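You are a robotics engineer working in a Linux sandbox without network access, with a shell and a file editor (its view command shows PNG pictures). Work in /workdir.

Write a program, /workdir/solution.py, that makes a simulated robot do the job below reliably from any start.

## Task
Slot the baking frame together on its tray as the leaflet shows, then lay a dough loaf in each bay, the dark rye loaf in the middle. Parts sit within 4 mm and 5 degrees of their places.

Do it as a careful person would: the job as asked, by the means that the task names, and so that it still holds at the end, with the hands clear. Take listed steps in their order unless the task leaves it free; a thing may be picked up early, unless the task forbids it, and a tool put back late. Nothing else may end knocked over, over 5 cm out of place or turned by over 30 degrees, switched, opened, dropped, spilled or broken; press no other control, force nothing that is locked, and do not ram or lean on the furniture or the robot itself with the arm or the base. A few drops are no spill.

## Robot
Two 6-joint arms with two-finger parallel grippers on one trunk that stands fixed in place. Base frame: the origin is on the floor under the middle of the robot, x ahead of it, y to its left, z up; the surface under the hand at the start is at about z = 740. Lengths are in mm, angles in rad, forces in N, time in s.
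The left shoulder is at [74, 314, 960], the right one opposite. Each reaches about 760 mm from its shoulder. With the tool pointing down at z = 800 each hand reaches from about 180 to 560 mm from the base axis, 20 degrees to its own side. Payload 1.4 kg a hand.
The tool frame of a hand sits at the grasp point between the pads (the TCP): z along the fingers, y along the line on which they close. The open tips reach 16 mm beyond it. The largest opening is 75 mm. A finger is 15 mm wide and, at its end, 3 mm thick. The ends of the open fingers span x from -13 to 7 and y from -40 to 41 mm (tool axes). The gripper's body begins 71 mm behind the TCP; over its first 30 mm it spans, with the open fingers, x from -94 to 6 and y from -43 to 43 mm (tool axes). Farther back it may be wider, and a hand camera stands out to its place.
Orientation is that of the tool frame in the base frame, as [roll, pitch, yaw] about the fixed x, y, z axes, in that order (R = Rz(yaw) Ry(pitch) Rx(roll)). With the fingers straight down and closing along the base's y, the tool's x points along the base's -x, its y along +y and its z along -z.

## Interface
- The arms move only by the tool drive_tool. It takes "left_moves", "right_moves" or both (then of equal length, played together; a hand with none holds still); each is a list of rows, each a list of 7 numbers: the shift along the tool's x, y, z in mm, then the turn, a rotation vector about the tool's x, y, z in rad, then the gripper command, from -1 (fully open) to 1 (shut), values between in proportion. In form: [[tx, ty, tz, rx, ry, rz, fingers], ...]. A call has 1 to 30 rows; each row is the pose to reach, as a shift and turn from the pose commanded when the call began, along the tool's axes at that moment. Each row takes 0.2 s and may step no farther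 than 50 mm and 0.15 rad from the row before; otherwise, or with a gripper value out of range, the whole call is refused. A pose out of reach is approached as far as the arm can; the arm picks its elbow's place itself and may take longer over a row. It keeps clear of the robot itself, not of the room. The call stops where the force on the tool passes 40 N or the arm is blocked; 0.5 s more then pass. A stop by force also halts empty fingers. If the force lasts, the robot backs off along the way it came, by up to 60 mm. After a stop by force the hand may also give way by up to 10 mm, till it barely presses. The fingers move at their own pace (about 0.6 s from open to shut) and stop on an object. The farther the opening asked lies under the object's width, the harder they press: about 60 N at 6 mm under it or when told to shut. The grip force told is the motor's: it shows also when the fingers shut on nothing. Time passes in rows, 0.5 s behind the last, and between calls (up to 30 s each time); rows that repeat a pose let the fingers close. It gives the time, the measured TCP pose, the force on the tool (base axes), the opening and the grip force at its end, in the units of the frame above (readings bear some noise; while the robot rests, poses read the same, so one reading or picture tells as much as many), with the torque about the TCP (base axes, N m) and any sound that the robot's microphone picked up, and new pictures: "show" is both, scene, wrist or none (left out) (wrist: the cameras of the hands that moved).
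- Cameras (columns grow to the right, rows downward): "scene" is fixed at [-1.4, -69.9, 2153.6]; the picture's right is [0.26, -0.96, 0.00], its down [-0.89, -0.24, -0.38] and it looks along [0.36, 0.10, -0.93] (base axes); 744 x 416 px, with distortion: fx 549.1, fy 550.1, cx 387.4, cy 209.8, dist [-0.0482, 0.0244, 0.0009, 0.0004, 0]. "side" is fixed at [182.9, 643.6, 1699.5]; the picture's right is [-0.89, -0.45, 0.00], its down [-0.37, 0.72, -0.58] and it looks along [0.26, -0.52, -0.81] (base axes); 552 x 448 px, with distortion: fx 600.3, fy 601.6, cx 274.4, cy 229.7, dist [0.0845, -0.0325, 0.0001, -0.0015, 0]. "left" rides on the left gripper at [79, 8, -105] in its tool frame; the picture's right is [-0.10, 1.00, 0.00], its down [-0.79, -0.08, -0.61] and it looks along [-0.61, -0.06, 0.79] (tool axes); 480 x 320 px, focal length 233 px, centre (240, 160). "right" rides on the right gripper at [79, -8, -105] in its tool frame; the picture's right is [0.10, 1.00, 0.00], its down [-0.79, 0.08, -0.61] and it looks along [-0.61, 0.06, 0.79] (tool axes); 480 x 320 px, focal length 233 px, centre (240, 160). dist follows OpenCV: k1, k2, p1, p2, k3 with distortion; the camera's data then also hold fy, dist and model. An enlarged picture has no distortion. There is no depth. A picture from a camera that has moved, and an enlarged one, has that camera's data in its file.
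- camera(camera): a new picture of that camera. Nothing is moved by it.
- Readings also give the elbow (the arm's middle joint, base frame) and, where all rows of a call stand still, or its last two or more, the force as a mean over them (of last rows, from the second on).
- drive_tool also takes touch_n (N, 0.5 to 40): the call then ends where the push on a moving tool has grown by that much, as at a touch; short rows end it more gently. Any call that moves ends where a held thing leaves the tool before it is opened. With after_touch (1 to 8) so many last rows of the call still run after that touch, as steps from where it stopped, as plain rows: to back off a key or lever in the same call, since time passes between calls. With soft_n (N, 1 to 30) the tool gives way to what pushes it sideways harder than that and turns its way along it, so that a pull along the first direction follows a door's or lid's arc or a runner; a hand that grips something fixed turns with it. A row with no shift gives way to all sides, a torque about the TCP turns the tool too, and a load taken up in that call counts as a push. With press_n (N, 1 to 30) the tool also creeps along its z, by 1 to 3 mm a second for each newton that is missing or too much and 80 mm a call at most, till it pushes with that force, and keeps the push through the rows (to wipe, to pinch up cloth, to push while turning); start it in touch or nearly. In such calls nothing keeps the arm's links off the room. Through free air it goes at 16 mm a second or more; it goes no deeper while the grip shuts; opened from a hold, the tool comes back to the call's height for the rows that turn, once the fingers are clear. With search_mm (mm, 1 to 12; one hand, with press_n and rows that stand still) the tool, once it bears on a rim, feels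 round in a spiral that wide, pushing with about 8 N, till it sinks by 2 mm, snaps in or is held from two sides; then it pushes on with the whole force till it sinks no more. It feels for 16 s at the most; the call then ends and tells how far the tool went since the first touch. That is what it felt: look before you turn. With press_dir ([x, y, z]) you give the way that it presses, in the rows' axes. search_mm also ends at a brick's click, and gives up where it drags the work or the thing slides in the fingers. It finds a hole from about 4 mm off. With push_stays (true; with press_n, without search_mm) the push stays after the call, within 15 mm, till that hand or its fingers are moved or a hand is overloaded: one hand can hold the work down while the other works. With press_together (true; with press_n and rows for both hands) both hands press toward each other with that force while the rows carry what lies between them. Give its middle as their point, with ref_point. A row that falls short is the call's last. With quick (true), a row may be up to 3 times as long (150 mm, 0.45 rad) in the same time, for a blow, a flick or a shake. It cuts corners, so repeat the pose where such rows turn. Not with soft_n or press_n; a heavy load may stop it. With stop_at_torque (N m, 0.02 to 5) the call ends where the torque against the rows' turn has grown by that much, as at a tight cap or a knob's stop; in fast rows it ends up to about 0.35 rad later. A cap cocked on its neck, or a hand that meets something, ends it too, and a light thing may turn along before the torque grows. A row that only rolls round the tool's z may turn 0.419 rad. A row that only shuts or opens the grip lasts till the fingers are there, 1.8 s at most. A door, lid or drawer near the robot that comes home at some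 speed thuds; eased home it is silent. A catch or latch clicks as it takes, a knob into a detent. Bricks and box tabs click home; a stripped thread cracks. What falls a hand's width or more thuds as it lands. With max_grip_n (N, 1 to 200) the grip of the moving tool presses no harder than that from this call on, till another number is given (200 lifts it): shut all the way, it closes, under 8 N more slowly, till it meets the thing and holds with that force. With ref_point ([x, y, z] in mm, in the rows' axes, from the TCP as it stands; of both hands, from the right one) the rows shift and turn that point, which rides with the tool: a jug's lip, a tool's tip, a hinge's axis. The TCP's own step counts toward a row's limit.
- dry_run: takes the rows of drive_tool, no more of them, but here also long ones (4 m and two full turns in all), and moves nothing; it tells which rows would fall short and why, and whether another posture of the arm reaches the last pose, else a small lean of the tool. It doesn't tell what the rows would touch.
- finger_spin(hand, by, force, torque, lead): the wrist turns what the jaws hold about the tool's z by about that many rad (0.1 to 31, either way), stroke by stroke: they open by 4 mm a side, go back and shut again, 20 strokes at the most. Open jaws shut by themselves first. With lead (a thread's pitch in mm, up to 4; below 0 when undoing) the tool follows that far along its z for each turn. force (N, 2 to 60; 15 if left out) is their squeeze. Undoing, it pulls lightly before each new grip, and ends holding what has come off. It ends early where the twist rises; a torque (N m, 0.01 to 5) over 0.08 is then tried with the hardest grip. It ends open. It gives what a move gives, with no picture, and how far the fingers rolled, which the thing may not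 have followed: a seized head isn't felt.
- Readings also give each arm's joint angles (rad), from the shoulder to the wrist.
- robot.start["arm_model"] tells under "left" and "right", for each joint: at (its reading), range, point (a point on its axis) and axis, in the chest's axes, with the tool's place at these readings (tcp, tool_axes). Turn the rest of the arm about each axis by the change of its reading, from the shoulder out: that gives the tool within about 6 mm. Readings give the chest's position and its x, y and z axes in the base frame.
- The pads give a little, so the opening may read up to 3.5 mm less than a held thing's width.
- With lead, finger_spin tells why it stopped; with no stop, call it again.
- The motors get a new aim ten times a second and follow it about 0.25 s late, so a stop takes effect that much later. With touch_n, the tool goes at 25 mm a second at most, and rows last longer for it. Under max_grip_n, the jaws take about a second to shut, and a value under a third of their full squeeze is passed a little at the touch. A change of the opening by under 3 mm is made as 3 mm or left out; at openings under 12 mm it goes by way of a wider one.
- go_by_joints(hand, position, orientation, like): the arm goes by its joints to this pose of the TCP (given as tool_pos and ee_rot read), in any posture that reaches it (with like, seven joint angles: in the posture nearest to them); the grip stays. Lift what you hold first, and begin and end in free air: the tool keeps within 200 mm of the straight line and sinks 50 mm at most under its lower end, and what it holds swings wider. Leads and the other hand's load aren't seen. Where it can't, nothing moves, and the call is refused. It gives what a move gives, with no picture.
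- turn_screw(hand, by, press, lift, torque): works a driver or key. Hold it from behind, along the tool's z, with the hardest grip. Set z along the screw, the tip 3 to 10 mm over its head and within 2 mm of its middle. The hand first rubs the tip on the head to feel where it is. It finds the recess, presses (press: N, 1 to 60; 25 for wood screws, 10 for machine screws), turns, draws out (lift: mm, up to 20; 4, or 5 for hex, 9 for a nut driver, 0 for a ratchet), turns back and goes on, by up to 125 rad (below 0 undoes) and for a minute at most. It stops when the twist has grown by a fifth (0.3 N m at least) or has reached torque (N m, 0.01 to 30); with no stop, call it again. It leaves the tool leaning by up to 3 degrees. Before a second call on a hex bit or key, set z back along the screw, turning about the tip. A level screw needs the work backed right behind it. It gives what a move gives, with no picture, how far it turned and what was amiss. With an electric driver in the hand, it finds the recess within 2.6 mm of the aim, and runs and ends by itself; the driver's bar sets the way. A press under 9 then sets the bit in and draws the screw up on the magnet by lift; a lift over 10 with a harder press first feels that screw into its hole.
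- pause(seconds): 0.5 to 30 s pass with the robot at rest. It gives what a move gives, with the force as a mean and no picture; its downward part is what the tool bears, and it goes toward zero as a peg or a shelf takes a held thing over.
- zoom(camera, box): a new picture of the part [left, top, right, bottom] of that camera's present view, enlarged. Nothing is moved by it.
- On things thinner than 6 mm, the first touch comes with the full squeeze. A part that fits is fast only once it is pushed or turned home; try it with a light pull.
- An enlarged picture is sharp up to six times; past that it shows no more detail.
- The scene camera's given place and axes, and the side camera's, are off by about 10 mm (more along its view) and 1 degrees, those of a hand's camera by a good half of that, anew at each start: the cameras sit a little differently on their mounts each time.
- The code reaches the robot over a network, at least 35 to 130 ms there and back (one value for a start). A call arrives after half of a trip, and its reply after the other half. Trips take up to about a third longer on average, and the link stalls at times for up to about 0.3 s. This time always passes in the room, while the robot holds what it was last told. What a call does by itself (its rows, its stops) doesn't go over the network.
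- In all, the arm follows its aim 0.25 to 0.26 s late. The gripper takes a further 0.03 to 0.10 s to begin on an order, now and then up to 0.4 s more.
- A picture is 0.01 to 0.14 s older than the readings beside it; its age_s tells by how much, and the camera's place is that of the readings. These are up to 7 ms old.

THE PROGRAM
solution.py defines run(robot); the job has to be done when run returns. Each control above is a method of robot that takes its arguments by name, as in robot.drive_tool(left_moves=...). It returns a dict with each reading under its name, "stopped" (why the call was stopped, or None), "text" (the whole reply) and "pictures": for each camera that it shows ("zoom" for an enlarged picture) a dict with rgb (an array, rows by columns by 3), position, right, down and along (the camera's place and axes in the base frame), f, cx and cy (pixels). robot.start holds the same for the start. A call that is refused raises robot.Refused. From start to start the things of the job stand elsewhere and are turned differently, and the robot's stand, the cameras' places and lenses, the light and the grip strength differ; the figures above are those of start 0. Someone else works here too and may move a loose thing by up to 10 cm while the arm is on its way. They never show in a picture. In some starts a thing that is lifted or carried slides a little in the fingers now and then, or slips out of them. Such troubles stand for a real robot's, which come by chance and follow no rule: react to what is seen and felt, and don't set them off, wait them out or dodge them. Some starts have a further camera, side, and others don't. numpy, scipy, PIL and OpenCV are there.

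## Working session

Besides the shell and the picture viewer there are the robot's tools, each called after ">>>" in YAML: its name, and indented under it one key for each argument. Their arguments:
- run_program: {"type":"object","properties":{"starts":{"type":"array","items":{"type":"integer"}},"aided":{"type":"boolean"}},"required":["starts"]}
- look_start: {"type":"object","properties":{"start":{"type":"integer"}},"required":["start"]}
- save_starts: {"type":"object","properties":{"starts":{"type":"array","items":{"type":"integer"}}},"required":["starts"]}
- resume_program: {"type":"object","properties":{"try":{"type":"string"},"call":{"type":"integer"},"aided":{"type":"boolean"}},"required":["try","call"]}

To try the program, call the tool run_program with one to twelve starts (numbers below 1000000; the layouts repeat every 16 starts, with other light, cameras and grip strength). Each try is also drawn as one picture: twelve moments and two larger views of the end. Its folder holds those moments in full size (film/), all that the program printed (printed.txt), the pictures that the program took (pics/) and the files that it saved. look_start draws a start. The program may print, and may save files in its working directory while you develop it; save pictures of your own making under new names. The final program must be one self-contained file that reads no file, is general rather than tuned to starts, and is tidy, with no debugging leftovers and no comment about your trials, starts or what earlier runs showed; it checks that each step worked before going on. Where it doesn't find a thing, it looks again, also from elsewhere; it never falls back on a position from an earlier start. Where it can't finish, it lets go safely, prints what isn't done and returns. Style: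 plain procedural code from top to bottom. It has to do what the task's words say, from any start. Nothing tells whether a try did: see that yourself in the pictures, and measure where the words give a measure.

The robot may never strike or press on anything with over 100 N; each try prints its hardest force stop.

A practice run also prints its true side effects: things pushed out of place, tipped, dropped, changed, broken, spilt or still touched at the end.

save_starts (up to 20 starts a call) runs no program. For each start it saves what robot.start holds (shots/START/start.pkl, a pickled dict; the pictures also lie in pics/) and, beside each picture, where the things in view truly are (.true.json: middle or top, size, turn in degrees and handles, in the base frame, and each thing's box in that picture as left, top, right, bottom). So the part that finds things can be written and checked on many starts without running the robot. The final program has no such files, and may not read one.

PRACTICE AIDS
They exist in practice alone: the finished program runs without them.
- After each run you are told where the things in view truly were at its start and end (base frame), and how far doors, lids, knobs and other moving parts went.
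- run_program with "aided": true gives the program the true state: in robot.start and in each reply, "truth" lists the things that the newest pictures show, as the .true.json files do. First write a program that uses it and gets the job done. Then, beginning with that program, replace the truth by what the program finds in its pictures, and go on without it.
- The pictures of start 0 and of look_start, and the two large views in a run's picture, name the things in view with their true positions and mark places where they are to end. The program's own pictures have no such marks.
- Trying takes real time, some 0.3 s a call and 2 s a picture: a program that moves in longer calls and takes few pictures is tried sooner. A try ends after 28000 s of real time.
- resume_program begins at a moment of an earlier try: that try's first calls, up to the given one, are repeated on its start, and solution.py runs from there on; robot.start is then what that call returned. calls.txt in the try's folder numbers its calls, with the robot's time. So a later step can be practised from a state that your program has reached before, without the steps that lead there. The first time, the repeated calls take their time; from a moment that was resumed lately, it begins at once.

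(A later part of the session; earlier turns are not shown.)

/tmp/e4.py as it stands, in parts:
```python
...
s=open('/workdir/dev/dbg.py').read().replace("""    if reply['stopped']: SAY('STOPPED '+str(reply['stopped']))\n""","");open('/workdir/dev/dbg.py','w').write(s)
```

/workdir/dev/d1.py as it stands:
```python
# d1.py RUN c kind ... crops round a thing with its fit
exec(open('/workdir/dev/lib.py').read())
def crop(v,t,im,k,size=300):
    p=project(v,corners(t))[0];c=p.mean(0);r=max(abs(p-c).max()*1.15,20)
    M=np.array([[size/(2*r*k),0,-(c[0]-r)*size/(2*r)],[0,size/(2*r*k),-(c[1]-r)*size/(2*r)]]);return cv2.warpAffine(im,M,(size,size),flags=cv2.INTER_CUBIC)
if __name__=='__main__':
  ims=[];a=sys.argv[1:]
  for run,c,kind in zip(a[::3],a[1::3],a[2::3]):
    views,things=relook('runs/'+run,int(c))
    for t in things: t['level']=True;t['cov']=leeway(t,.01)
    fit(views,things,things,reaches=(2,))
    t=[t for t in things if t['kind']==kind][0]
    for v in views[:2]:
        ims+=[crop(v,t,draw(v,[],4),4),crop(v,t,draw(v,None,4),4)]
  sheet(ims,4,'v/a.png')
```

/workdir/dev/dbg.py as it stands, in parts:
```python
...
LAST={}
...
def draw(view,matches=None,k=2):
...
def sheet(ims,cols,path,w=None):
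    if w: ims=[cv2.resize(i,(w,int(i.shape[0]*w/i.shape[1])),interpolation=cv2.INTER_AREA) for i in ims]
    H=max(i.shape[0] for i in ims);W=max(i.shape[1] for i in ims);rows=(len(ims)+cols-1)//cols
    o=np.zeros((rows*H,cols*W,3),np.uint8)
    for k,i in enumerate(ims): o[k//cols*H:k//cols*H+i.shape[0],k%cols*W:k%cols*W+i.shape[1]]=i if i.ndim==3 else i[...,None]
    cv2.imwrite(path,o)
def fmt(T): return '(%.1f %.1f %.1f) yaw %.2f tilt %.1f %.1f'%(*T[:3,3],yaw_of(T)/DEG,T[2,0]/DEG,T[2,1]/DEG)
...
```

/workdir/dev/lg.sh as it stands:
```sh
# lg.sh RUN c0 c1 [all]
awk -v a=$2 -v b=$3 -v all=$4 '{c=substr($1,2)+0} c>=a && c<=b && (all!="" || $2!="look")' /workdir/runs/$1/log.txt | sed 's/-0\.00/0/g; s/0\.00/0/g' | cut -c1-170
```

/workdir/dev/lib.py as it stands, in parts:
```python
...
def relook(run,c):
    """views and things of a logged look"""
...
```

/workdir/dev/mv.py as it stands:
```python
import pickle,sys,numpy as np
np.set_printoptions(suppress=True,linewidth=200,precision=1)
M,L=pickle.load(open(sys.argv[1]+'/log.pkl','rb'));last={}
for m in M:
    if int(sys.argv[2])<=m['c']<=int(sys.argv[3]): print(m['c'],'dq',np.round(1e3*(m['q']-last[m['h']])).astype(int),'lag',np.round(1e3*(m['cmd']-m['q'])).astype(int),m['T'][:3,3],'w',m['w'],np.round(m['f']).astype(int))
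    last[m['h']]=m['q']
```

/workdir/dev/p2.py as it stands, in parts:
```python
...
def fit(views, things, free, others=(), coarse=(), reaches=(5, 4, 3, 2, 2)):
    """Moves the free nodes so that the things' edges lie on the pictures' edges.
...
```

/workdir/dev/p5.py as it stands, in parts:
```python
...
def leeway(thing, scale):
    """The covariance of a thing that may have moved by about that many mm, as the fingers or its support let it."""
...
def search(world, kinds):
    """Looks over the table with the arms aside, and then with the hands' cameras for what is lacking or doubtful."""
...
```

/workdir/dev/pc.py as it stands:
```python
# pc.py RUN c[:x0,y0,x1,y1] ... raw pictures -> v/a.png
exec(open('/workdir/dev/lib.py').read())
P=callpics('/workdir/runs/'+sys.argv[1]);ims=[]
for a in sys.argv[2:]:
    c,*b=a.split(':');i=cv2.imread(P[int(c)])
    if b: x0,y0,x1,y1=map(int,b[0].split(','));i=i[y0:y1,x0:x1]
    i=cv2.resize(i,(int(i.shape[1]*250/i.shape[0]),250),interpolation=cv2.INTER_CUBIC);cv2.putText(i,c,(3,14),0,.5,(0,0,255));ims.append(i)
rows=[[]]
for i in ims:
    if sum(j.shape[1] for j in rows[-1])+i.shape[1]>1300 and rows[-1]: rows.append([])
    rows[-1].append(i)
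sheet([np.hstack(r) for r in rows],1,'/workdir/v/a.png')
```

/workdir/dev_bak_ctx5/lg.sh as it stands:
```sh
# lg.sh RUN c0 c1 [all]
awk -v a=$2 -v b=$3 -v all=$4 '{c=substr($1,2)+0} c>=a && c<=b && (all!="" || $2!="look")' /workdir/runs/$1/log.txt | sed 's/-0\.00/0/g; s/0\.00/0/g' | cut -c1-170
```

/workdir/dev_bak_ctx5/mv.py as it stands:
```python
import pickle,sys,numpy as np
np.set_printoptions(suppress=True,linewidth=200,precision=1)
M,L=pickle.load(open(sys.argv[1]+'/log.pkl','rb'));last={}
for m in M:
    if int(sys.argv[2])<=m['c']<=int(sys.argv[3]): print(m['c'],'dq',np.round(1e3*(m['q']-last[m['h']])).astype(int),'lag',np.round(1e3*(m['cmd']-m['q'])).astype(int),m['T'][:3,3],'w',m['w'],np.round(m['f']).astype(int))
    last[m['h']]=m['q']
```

```bash
cd /workdir && sh dev/lg.sh 022_start112 270 296 1 | cut -c1-130; python dev/mv.py runs/022_start112 293 300 | cut -c1-130; python dev/pc.py 022_start112 294:100,0,380,220 302:100,0,380,220 315:100,0,380,220 314 319:100,0,380,220 318 326:100,0,380,220 325
```

```text
c271   look 442/471 836/851 441/456 l d[0.4 0.0 0.2 | -0.07 0.06 0.02]
c271 z778 miss 0.9 [-0.4 0.6 0.1 | 0.08 -0.03 0.10]
c275   look 448/476 865/895 395/439 l d[0.1 -0.3 -0.4 | -0.07 -0.01 0.02]
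c275 seated [0.1 0.3 0.2 | 0.10 0.13 0.27]
c281   look 439/470 884/911 440/485 l d[0.5 -0.6 -0.6 | 0.04 0.05 0.10] c:0.93
c281 left at [-0.1 -0.2 -0.0 | 0 0 0.19]
c281 == white 88.0 R7(u14 t24)
c286   look 71/71 91/96 44/52 r d[-3.9 1.1 -0.7 | -0.20 -0.17 0.05] w:0.88
c288   look 51/57 r d[0.1 -0.2 0.1 | 0.01 0.03 -0.01]
c294   look 42/61 r d[0.1 -0.3 0.1 | 0.01 0.04 -0.03]
c296 grip miss 2.0
293 dq [ -26   98    2 -107    9   26] lag [-10  21 -16 -14  14  10] [ 527.3 -283.3  780.4] w 70.0 [-8  0  2]
295 dq [  1  -2  -1 -13  -2  -2] lag [-1 -5  4 -7  2  3] [ 530.9 -282.4  781.8] w 70.0 [4 1 1]
296 dq [-7  0  1 15 21  0] lag [-8 -7  3 11 12  0] [ 527.9 -282.9  781. ] w 70.0 [ 3  0 -1]
297 dq [0 0 0 1 2 2] lag [-8 -6  3 10 10 -1] [ 527.7 -282.8  781.1] w 44.8 [1 1 0]
298 dq [   1 -138 -159  306   -1   -2] lag [ -1 -38 -27  10  -3  -7] [ 523.9 -282.6  871.6] w 44.8 [ 1  0 -6]
299 dq [ 775  417 -761  384  -56 -171] lag [  9  25 -37  13 -17   7] [430.5  80.8 875.7] w 44.8 [ -9 -12  -4]
```

View /workdir/v/a.png

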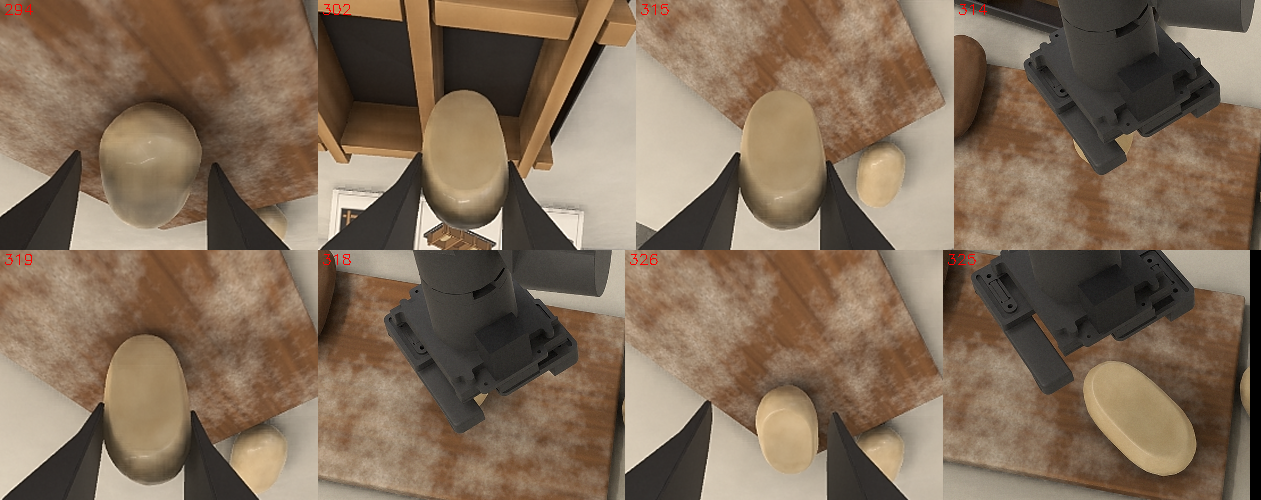

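```bash
cd /workdir; python - <<'E'
import glob,re,collections,numpy as np
D=collections.defaultdict(list)
for f in sorted(glob.glob('runs/0*/log.txt')):
    if f[5:8]<'015': continue
    cur=None;last=''
    for l in open(f):
        m=re.search(r'== .*\(u(\S+) t(-?\d+)( l-?\d+)?\)',l)
        if m: cur=(round(float(m[1])-12*np.sin(np.radians(int(m[2])))),int(m[2]),bool(m[3]))
        m=re.search(r'in hand \[(\S+) \S+ (\S+) \| \S+ (\S+) \S+ w(\S+)',l)
        if m and cur and float(m[4])>30:
            q=re.search(r':(\S+)$',last)
            D[(min((4,9,-3),key=lambda o:abs(o-cur[0])),cur[1])].append('%.0f%s(%s)'%(float(m[3]),'l'*cur[2],q[1][2:] if q else ''));cur=None
        if ' look ' in l: last=l.strip()
for k in sorted(D): print(k,*D[k])
E
```

```text
(-3, -39) -2l(83) -0(87) -1(88) -3(90) -0l(92) -2l(91)
(4, -16) -0(80) 2l(76) -1l(87)
(4, -8) 2l(91) -0l(70) -5l(70) -0(92) -1(90) 2(92)
(4, 0) -5(86) 1(92) 2(88) -1(90) 1(73) 2(90) -0(89) 0(91) 0(85) 2(88) -2l(76) 2(89) -2(88) 0(88) -1(90) -3(91) -1(91) 1(88) -1(91) -1(92) -1(82) -1(90) -1(89) 0(89) 0(87) 0(89) 1(85) 1(85) -1(92) 3(92) 2(89) 4(82) 2(89) 2(85) 2(91) 2(88) 2(87)
(4, 8) -1(91) -1(88) 1(91) 0(88) -2(87) 1(90) -1(91) -0(90) 1(90) 0(87) -2(89) -0(89) 1(92)
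(4, 16) -2(84) 2(89) -1(88) -2(90) -3(86) 1(91) -2(90) -2(90) 2(89) -2(62) 2(89) 1(87) -1(88) -1(86) -1(90)
(4, 24) -2(90) 0(82) 1(87)
(4, 32) -2(82)
(4, 39) 1(90) -3(83) -0(64) -3(89) -2(82) -1l(89) 1(88) 2(76)
(4, 45) -4l(84) -4l(63) 2(89) -5(85) -1(84) -11l(83) -2(83)
(9, 24) 8(69)
```

```bash
cd /workdir
python - <<'E'
exec(open('/workdir/dev/d1.py').read().split("if __name__")[0])
M,L=pickle.load(open('runs/025_start139/log.pkl','rb'))
for l in L[::14]:
    print(l['c'],*[fmt(T)[:30] for k,T,h in l['things'] if k in('tray','long')],sep=' | ')
views,things=relook('runs/025_start139',694)
for t in things: t['level']=True;t['cov']=leeway(t,.01)
fit(views,things,things,reaches=(2,))
ims=[]
for v in views:
    v['image']=255*(v['image']/255)**.55;ims.append(draw(v,[m for m in LAST['m'] if m[0]['thing']['kind']=='tray'],1))
sheet(ims,2,'v/a.png')
E
```

```text
8 | (310.7 -60.6 740.0) yaw 87.42  | (467.4 -75.8 740.0) yaw 99.12  | (538.7 -27.9 740.0) yaw 91.11 
53 | (301.4 -60.9 740.0) yaw 87.55  | (364.7 -63.8 747.0) yaw 87.31  | (538.1 -27.4 740.0) yaw 91.17 
146 | (300.4 -60.8 740.0) yaw 87.47  | (364.5 -63.6 744.0) yaw 86.97  | (237.9 -57.4 744.0) yaw 87.25 
213 | (299.0 -60.6 740.0) yaw 87.39  | (365.6 -62.9 744.0) yaw 87.26  | (238.4 -55.5 744.0) yaw 87.28 
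276 | (298.9 -60.5 740.0) yaw 87.35  | (365.2 -65.1 744.0) yaw 87.06  | (238.1 -56.7 744.0) yaw 87.03 
351 | (298.7 -60.6 740.0) yaw 87.40  | (364.2 -64.6 744.0) yaw 87.49  | (237.2 -57.1 744.0) yaw 87.37 
418 | (300.5 -60.7 740.0) yaw 87.49  | (363.8 -64.4 744.0) yaw 87.56  | (236.8 -57.7 744.0) yaw 87.52 
482 | (300.2 -61.4 740.0) yaw 87.86  | (364.1 -63.3 744.0) yaw 87.51  | (237.1 -57.1 744.0) yaw 87.31 
558 | (299.1 -63.1 740.0) yaw 87.53  | (364.6 -62.9 744.0) yaw 87.33  | (237.4 -56.9 744.0) yaw 87.49 
647 | (298.7 -62.9 740.0) yaw 87.44  | (363.9 -64.1 744.0) yaw 87.33  | (236.7 -57.7 744.0) yaw 87.31 
```

View /workdir/v/a.png

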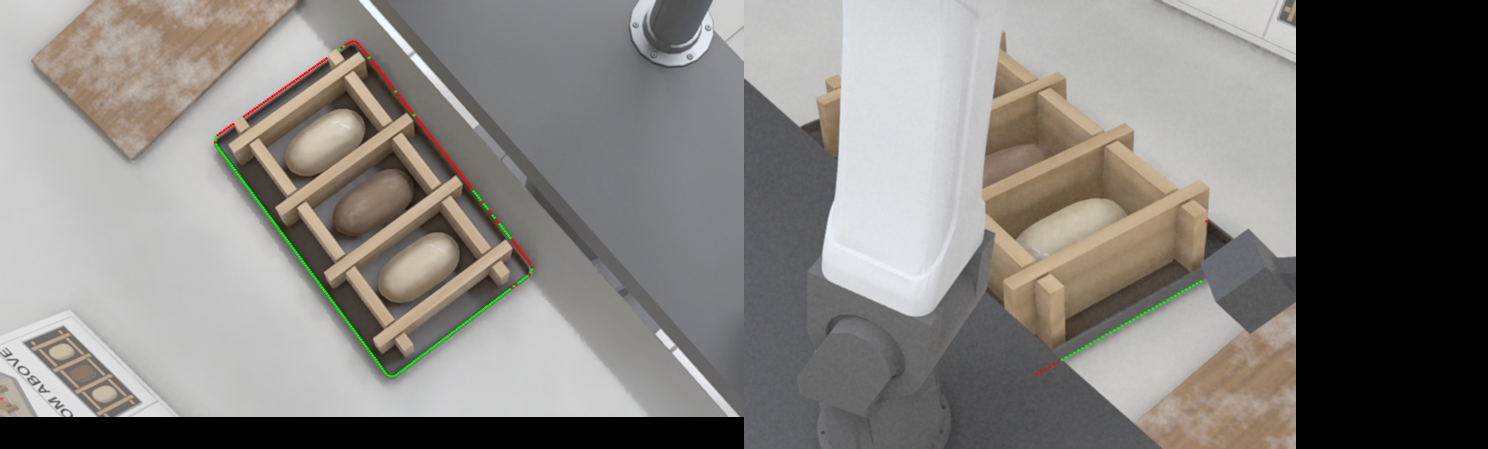

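```bash
cd /workdir && wc -l dev/p*.py && cat dev/p1.py
```

```text
   216 dev/p1.py
   245 dev/p2.py
   181 dev/p3.py
   257 dev/p4.py
   443 dev/p5.py
   200 dev/p6.py
   554 dev/p7.py
    12 dev/pc.py
  2108 total
"""Slots the baking frame together on its tray and lays a loaf in each bay.

Edge models of the tray, the boards, the loaves and the fingers are fitted to the pictures. That tells
where the things are, where each hand truly is, and how a part lies in the fingers. Units: mm and rad.
"""
import itertools

import cv2
import numpy as np
from scipy.spatial import Delaunay, KDTree
from scipy.spatial.transform import Rotation

SIDE = {"left": 1, "right": -1}
DEG = np.pi / 180
UP = np.array([0.0, 0.0, 1.0])
TABLE = 740.0
WORK_MIDDLE = np.array([440.0, 0.0, TABLE])
TRAY_SIZE = (334.0, 197.0, 16.0)
TRAY_FLOOR = 4.0
LOAF_SIZE = (98.3, 52.4, 37.8)
PLANK_SIZE = (280.0, 170.0, 12.0)
THICK, HEIGHT = 12.0, 55.0
FRAME_TOP = TABLE + TRAY_FLOOR + HEIGHT
LENGTH = {"long": 312.0, "cross": 175.0}
SLOTS = {"long": (-132.0, -44.0, 44.0, 132.0), "cross": (-63.5, 63.5)}
SLOT_WIDTH, SLOT_DEPTH, LEAD_WIDTH, LEAD_DEPTH = 13.0, 28.0, 2.5, 5.0
LOAVES = ("rye", "white")
WEIGHT = {"long": 1.15, "cross": 0.65, "rye": 1.2, "white": 1.2}
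OPEN = 75.0


# ---------------------------------------------------------------- frames

def turn(vector):
    return cv2.Rodrigues(np.asarray(vector, float))[0]


def turn_vector(R):
    return Rotation.from_matrix(R).as_rotvec()


def frame(place=(0, 0, 0), R=np.eye(3)):
    T = np.eye(4)
    T[:3, :3], T[:3, 3] = R, place
    return T


def upright(x, y, z, yaw):
    return frame((x, y, z), turn(UP * yaw))


def inverse(T):
    return frame(-T[:3, :3].T @ T[:3, 3], T[:3, :3].T)


def apply(T, points):
    return np.asarray(points, float) @ T[:3, :3].T + T[:3, 3]


def nudge(T, step):
    """T after a shift and a turn along its own axes."""
    return T @ frame(step[:3], turn(step[3:]))


def step_between(A, B):
    D = inverse(A) @ B
    return np.r_[D[:3, 3], turn_vector(D[:3, :3])]


def yaw_of(T):
    return np.arctan2(T[1, 0], T[0, 0])


def unit(v):
    return v / np.maximum(np.linalg.norm(v, axis=-1, keepdims=True), 1e-9)


def spread(shift, angle):
    """Covariance of a pose from its deviations in mm and degrees, one for all axes or one each."""
    return np.diag(np.r_[np.ones(3) * shift, np.ones(3) * angle * DEG] ** 2)


def node(T, cov, parent=None, **more):
    """A pose that pictures can correct: a thing, a camera or a hand. T is relative to the parent."""
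    return dict(T=T, cov=cov, parent=parent, **more)


def lineage(n):
    return [] if n is None else [n] + lineage(n["parent"])


def placed(n):
    return n["T"] if n["parent"] is None else placed(n["parent"]) @ n["T"]


# ---------------------------------------------------------------- shapes

def box(xs, ys, zs):
    return np.array(list(itertools.product(xs, ys, zs)), float)


def faces_of(blocks):
    """The six outward planes (normal, offset) of each eight-cornered block."""
    blocks = np.asarray(blocks, float).reshape(-1, 8, 3)
    quads = blocks[:, [[0, 1, 3, 2], [4, 5, 7, 6], [0, 1, 5, 4], [2, 3, 7, 6], [0, 2, 6, 4], [1, 3, 7, 5]]]
    normals = unit(np.cross(quads[:, :, 2] - quads[:, :, 0], quads[:, :, 3] - quads[:, :, 1]))
    normals *= np.sign(np.sum(normals * (quads.mean(2) - blocks.mean(1)[:, None]), 2))[..., None]
    return normals, np.einsum("bfk,bck->bfc", normals, blocks).max(2)


def edge_samples(edges, spacing=3.0):
    """Rows of (point, direction, the normals of both faces) along the edges (start, end, normal, normal)."""
    rows = []
    for a, b, first, second in np.array(edges, float):
        count = max(1, round(np.linalg.norm(b - a) / spacing) - 1)
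        rows += [(a + (b - a) * (k + 1) / (count + 1), unit(b - a), first, second) for k in range(count)]
    return np.array(rows)


def board_shape(kind):
    """A standing board along x, with its origin under its middle; a cross board has its slots below."""
    half, w, t = LENGTH[kind] / 2, SLOT_WIDTH / 2, THICK / 2
    outline = [(half, 0), (-half, 0), (-half, HEIGHT)]
    for x in SLOTS[kind]:
        flank = [(w + LEAD_WIDTH, HEIGHT), (w, HEIGHT - LEAD_DEPTH), (w, HEIGHT - SLOT_DEPTH)]
        outline += [(x - a, z) for a, z in flank] + [(x + a, z) for a, z in flank[::-1]]
    outline = np.array([(x, 0, z) for x, z in outline + [(half, HEIGHT)]], float)
    cuts = [-half] + [x + s * w for x in SLOTS[kind] for s in (-1, 1)] + [half]
    blocks = np.array([box((-half, half), (-t, t), (0, HEIGHT - SLOT_DEPTH))]
                      + [box(xs, (-t, t), (HEIGHT - SLOT_DEPTH, HEIGHT)) for xs in zip(cuts[::2], cuts[1::2])])
    if kind == "cross":
        outline, blocks = outline[::-1] * (1, 1, -1) + UP * HEIGHT, blocks * (1, 1, -1) + UP * HEIGHT
    side = np.array([0.0, 1.0, 0.0])
    following = np.roll(outline, -1, 0)
    normals = unit(np.cross(following - outline, side))
    edges = []
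    for a, b, normal, before in zip(outline, following, normals, np.roll(normals, 1, 0)):
        edges += [(a + s * t * side, b + s * t * side, normal, s * side) for s in (-1, 1)]
        if before @ (b - a) < 0:
            edges.append((a - t * side, a + t * side, normal, before))
    return dict(edges=edge_samples(edges), blocks=blocks, colour="wood", size=np.array([2 * half, THICK, HEIGHT]))


def tray_shape():
    a, b, h = TRAY_SIZE[0] / 2, TRAY_SIZE[1] / 2, TRAY_SIZE[2]
    arc = np.linspace(0, np.pi / 2, 4)
    hull = [(sx * (a - 8 + r * np.cos(t)), sy * (b - 8 + r * np.sin(t)), z) for sx in (-1, 1) for sy in (-1, 1)
            for t in arc for r, z in ((0.5, 0), (4.2, 1), (7, 3.8), (8, 7.5), (8, h - 1.5), (7, h))]
    blocks = [box((3 - a, a - 3), (3 - b, b - 3), (2, TRAY_FLOOR - 1))]
    for s in (-1, 1):
        blocks += [box((s * (a - 4), s * (a - 2)), (4 - b, b - 4), (3, h)),
                   box((4 - a, a - 4), (s * (b - 4), s * (b - 2)), (3, h))]
    return dict(hull=np.array(hull), blocks=np.array(blocks), colour="dark", size=np.array(TRAY_SIZE), trust=0.4, rough=0.7)


def plank_shape():
    """The floured board on and round which the loaves wait."""
    a, b, h = PLANK_SIZE
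    hull = box((-a / 2, a / 2), (-b / 2, b / 2), (0, h))
    return dict(hull=hull, blocks=np.zeros((0, 8, 3)), colour="plank", size=np.array(PLANK_SIZE), rough=3)


def loaf_shape(colour, p=2.5, q=2.3, belly=14.8):
    """A rounded loaf along x, with its origin under its middle; it is widest at the height of its belly."""
    around, up = np.meshgrid(np.arange(48) * np.pi / 24, np.linspace(-1.4, 1.4, 21))
    rays = np.stack([np.cos(around) * np.cos(up), np.sin(around) * np.cos(up), np.sin(up)], -1).reshape(-1, 3)
    x, y, z = abs(rays.T)
    x, y, z = rays.T / ((x ** p + y ** p) ** (q / p) + z ** q) ** (1 / q)
    length, width, height = LOAF_SIZE
    hull = np.stack([x * length / 2, y * width / 2, np.maximum(belly + z * np.where(z > 0, height - belly, 20), 0)], 1)
    core = box((-34, 34), (-17, 17), (7, 29))
    return dict(hull=hull, blocks=core[None], colour=colour, size=np.array(LOAF_SIZE), trust=0.35, rough=1.3)


def outline_samples(line, eye, spacing=3.0):
    """Edge samples along a line that shows as an outline from the eye, with the thing on its left."""
    travel = np.r_[0, np.cumsum(np.linalg.norm(np.cross(np.diff(line, axis=0), unit(eye - line[1:])), axis=1))]
    stops = np.arange(spacing / 2, travel[-1] - 1, spacing)
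    points, before, after = (np.stack([np.interp(stops + d, travel, c) for c in line.T], 1) for d in (0, -1, 1))
    sight = unit(eye - points)
    outward = unit(np.cross(after - before, sight))
    return np.stack([points, np.cross(sight, outward), unit(outward + sight), unit(outward - sight)], 1)


def hull_outline(hull, eye):
    back = unit(eye - np.clip(eye, hull.min(0), hull.max(0)) + 1e-6)
    right = np.linalg.svd(back[None])[2][1]
    flat = (hull - eye) @ np.array([right, np.cross(back, right)]).T / np.maximum((eye - hull) @ back, 1)[:, None]
    rim = cv2.convexHull((1000 * flat).astype(np.float32), returnPoints=False)[:, 0]
    return outline_samples(hull[np.r_[rim, rim[0]]], eye)


def finger_shape(side, camera_side):
    """The finger on one side of the tool's y, in the tool's axes from its pad. The camera's side carries a rack."""
    line = [(-43, 0.2, -36.1), (-8.3, 0.1, 15), (4.6, 0, 15.7), (5.7, 2.5, 15.4), (5.7, 7.4, -11.7), (6, 13.7, -27.3),
            (6.2, 23, -50)]
    if side == camera_side:
        line += [(3.8, 24.6, -57.3), (3.6, 24.9, -68.8), (-7.8, 25.4, -68.5)]
    else:
        line += [(7.1, 24.7, -61.8), (-13.9, 24.3, -62.1)]
    edges = outline_samples((np.array(line) * (1, side, 1))[::-side], np.array([79.0, -30.0 * side, -105.0]), 2.0)
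    return dict(edges=edges, blocks=np.zeros((0, 8, 3)), colour="dark")


def gripper_blocks(width):
    """Nine blocks that enclose the fingers and the palm, and one for the motor, in the tool's axes."""
    sections = [(16, -8, 2.5), (-12, -27, 7.5), (-27, -37, 14), (-50, -55, 23), (-71, -92, 26)]
    fingers = [[(6 if front else back, side * (width / 2 + thick * outer), z)
                for front in (0, 1) for outer in (0, 1) for z, back, thick in pair]
               for side in (-1, 1) for pair in zip(sections, sections[1:])]
    return np.array(fingers + [box((-94, 7), (-48, 48), (-101, -63)), box((-80, -8), (-36, 36), (-200, -101))])


SHAPES = {"long": board_shape("long"), "cross": board_shape("cross"), "tray": tray_shape(), "plank": plank_shape(),
          "white": loaf_shape("white"), "rye": loaf_shape("rye")}
HAND_CAMERA = box((62, 98), (-24, 24), (-124, -88))
```

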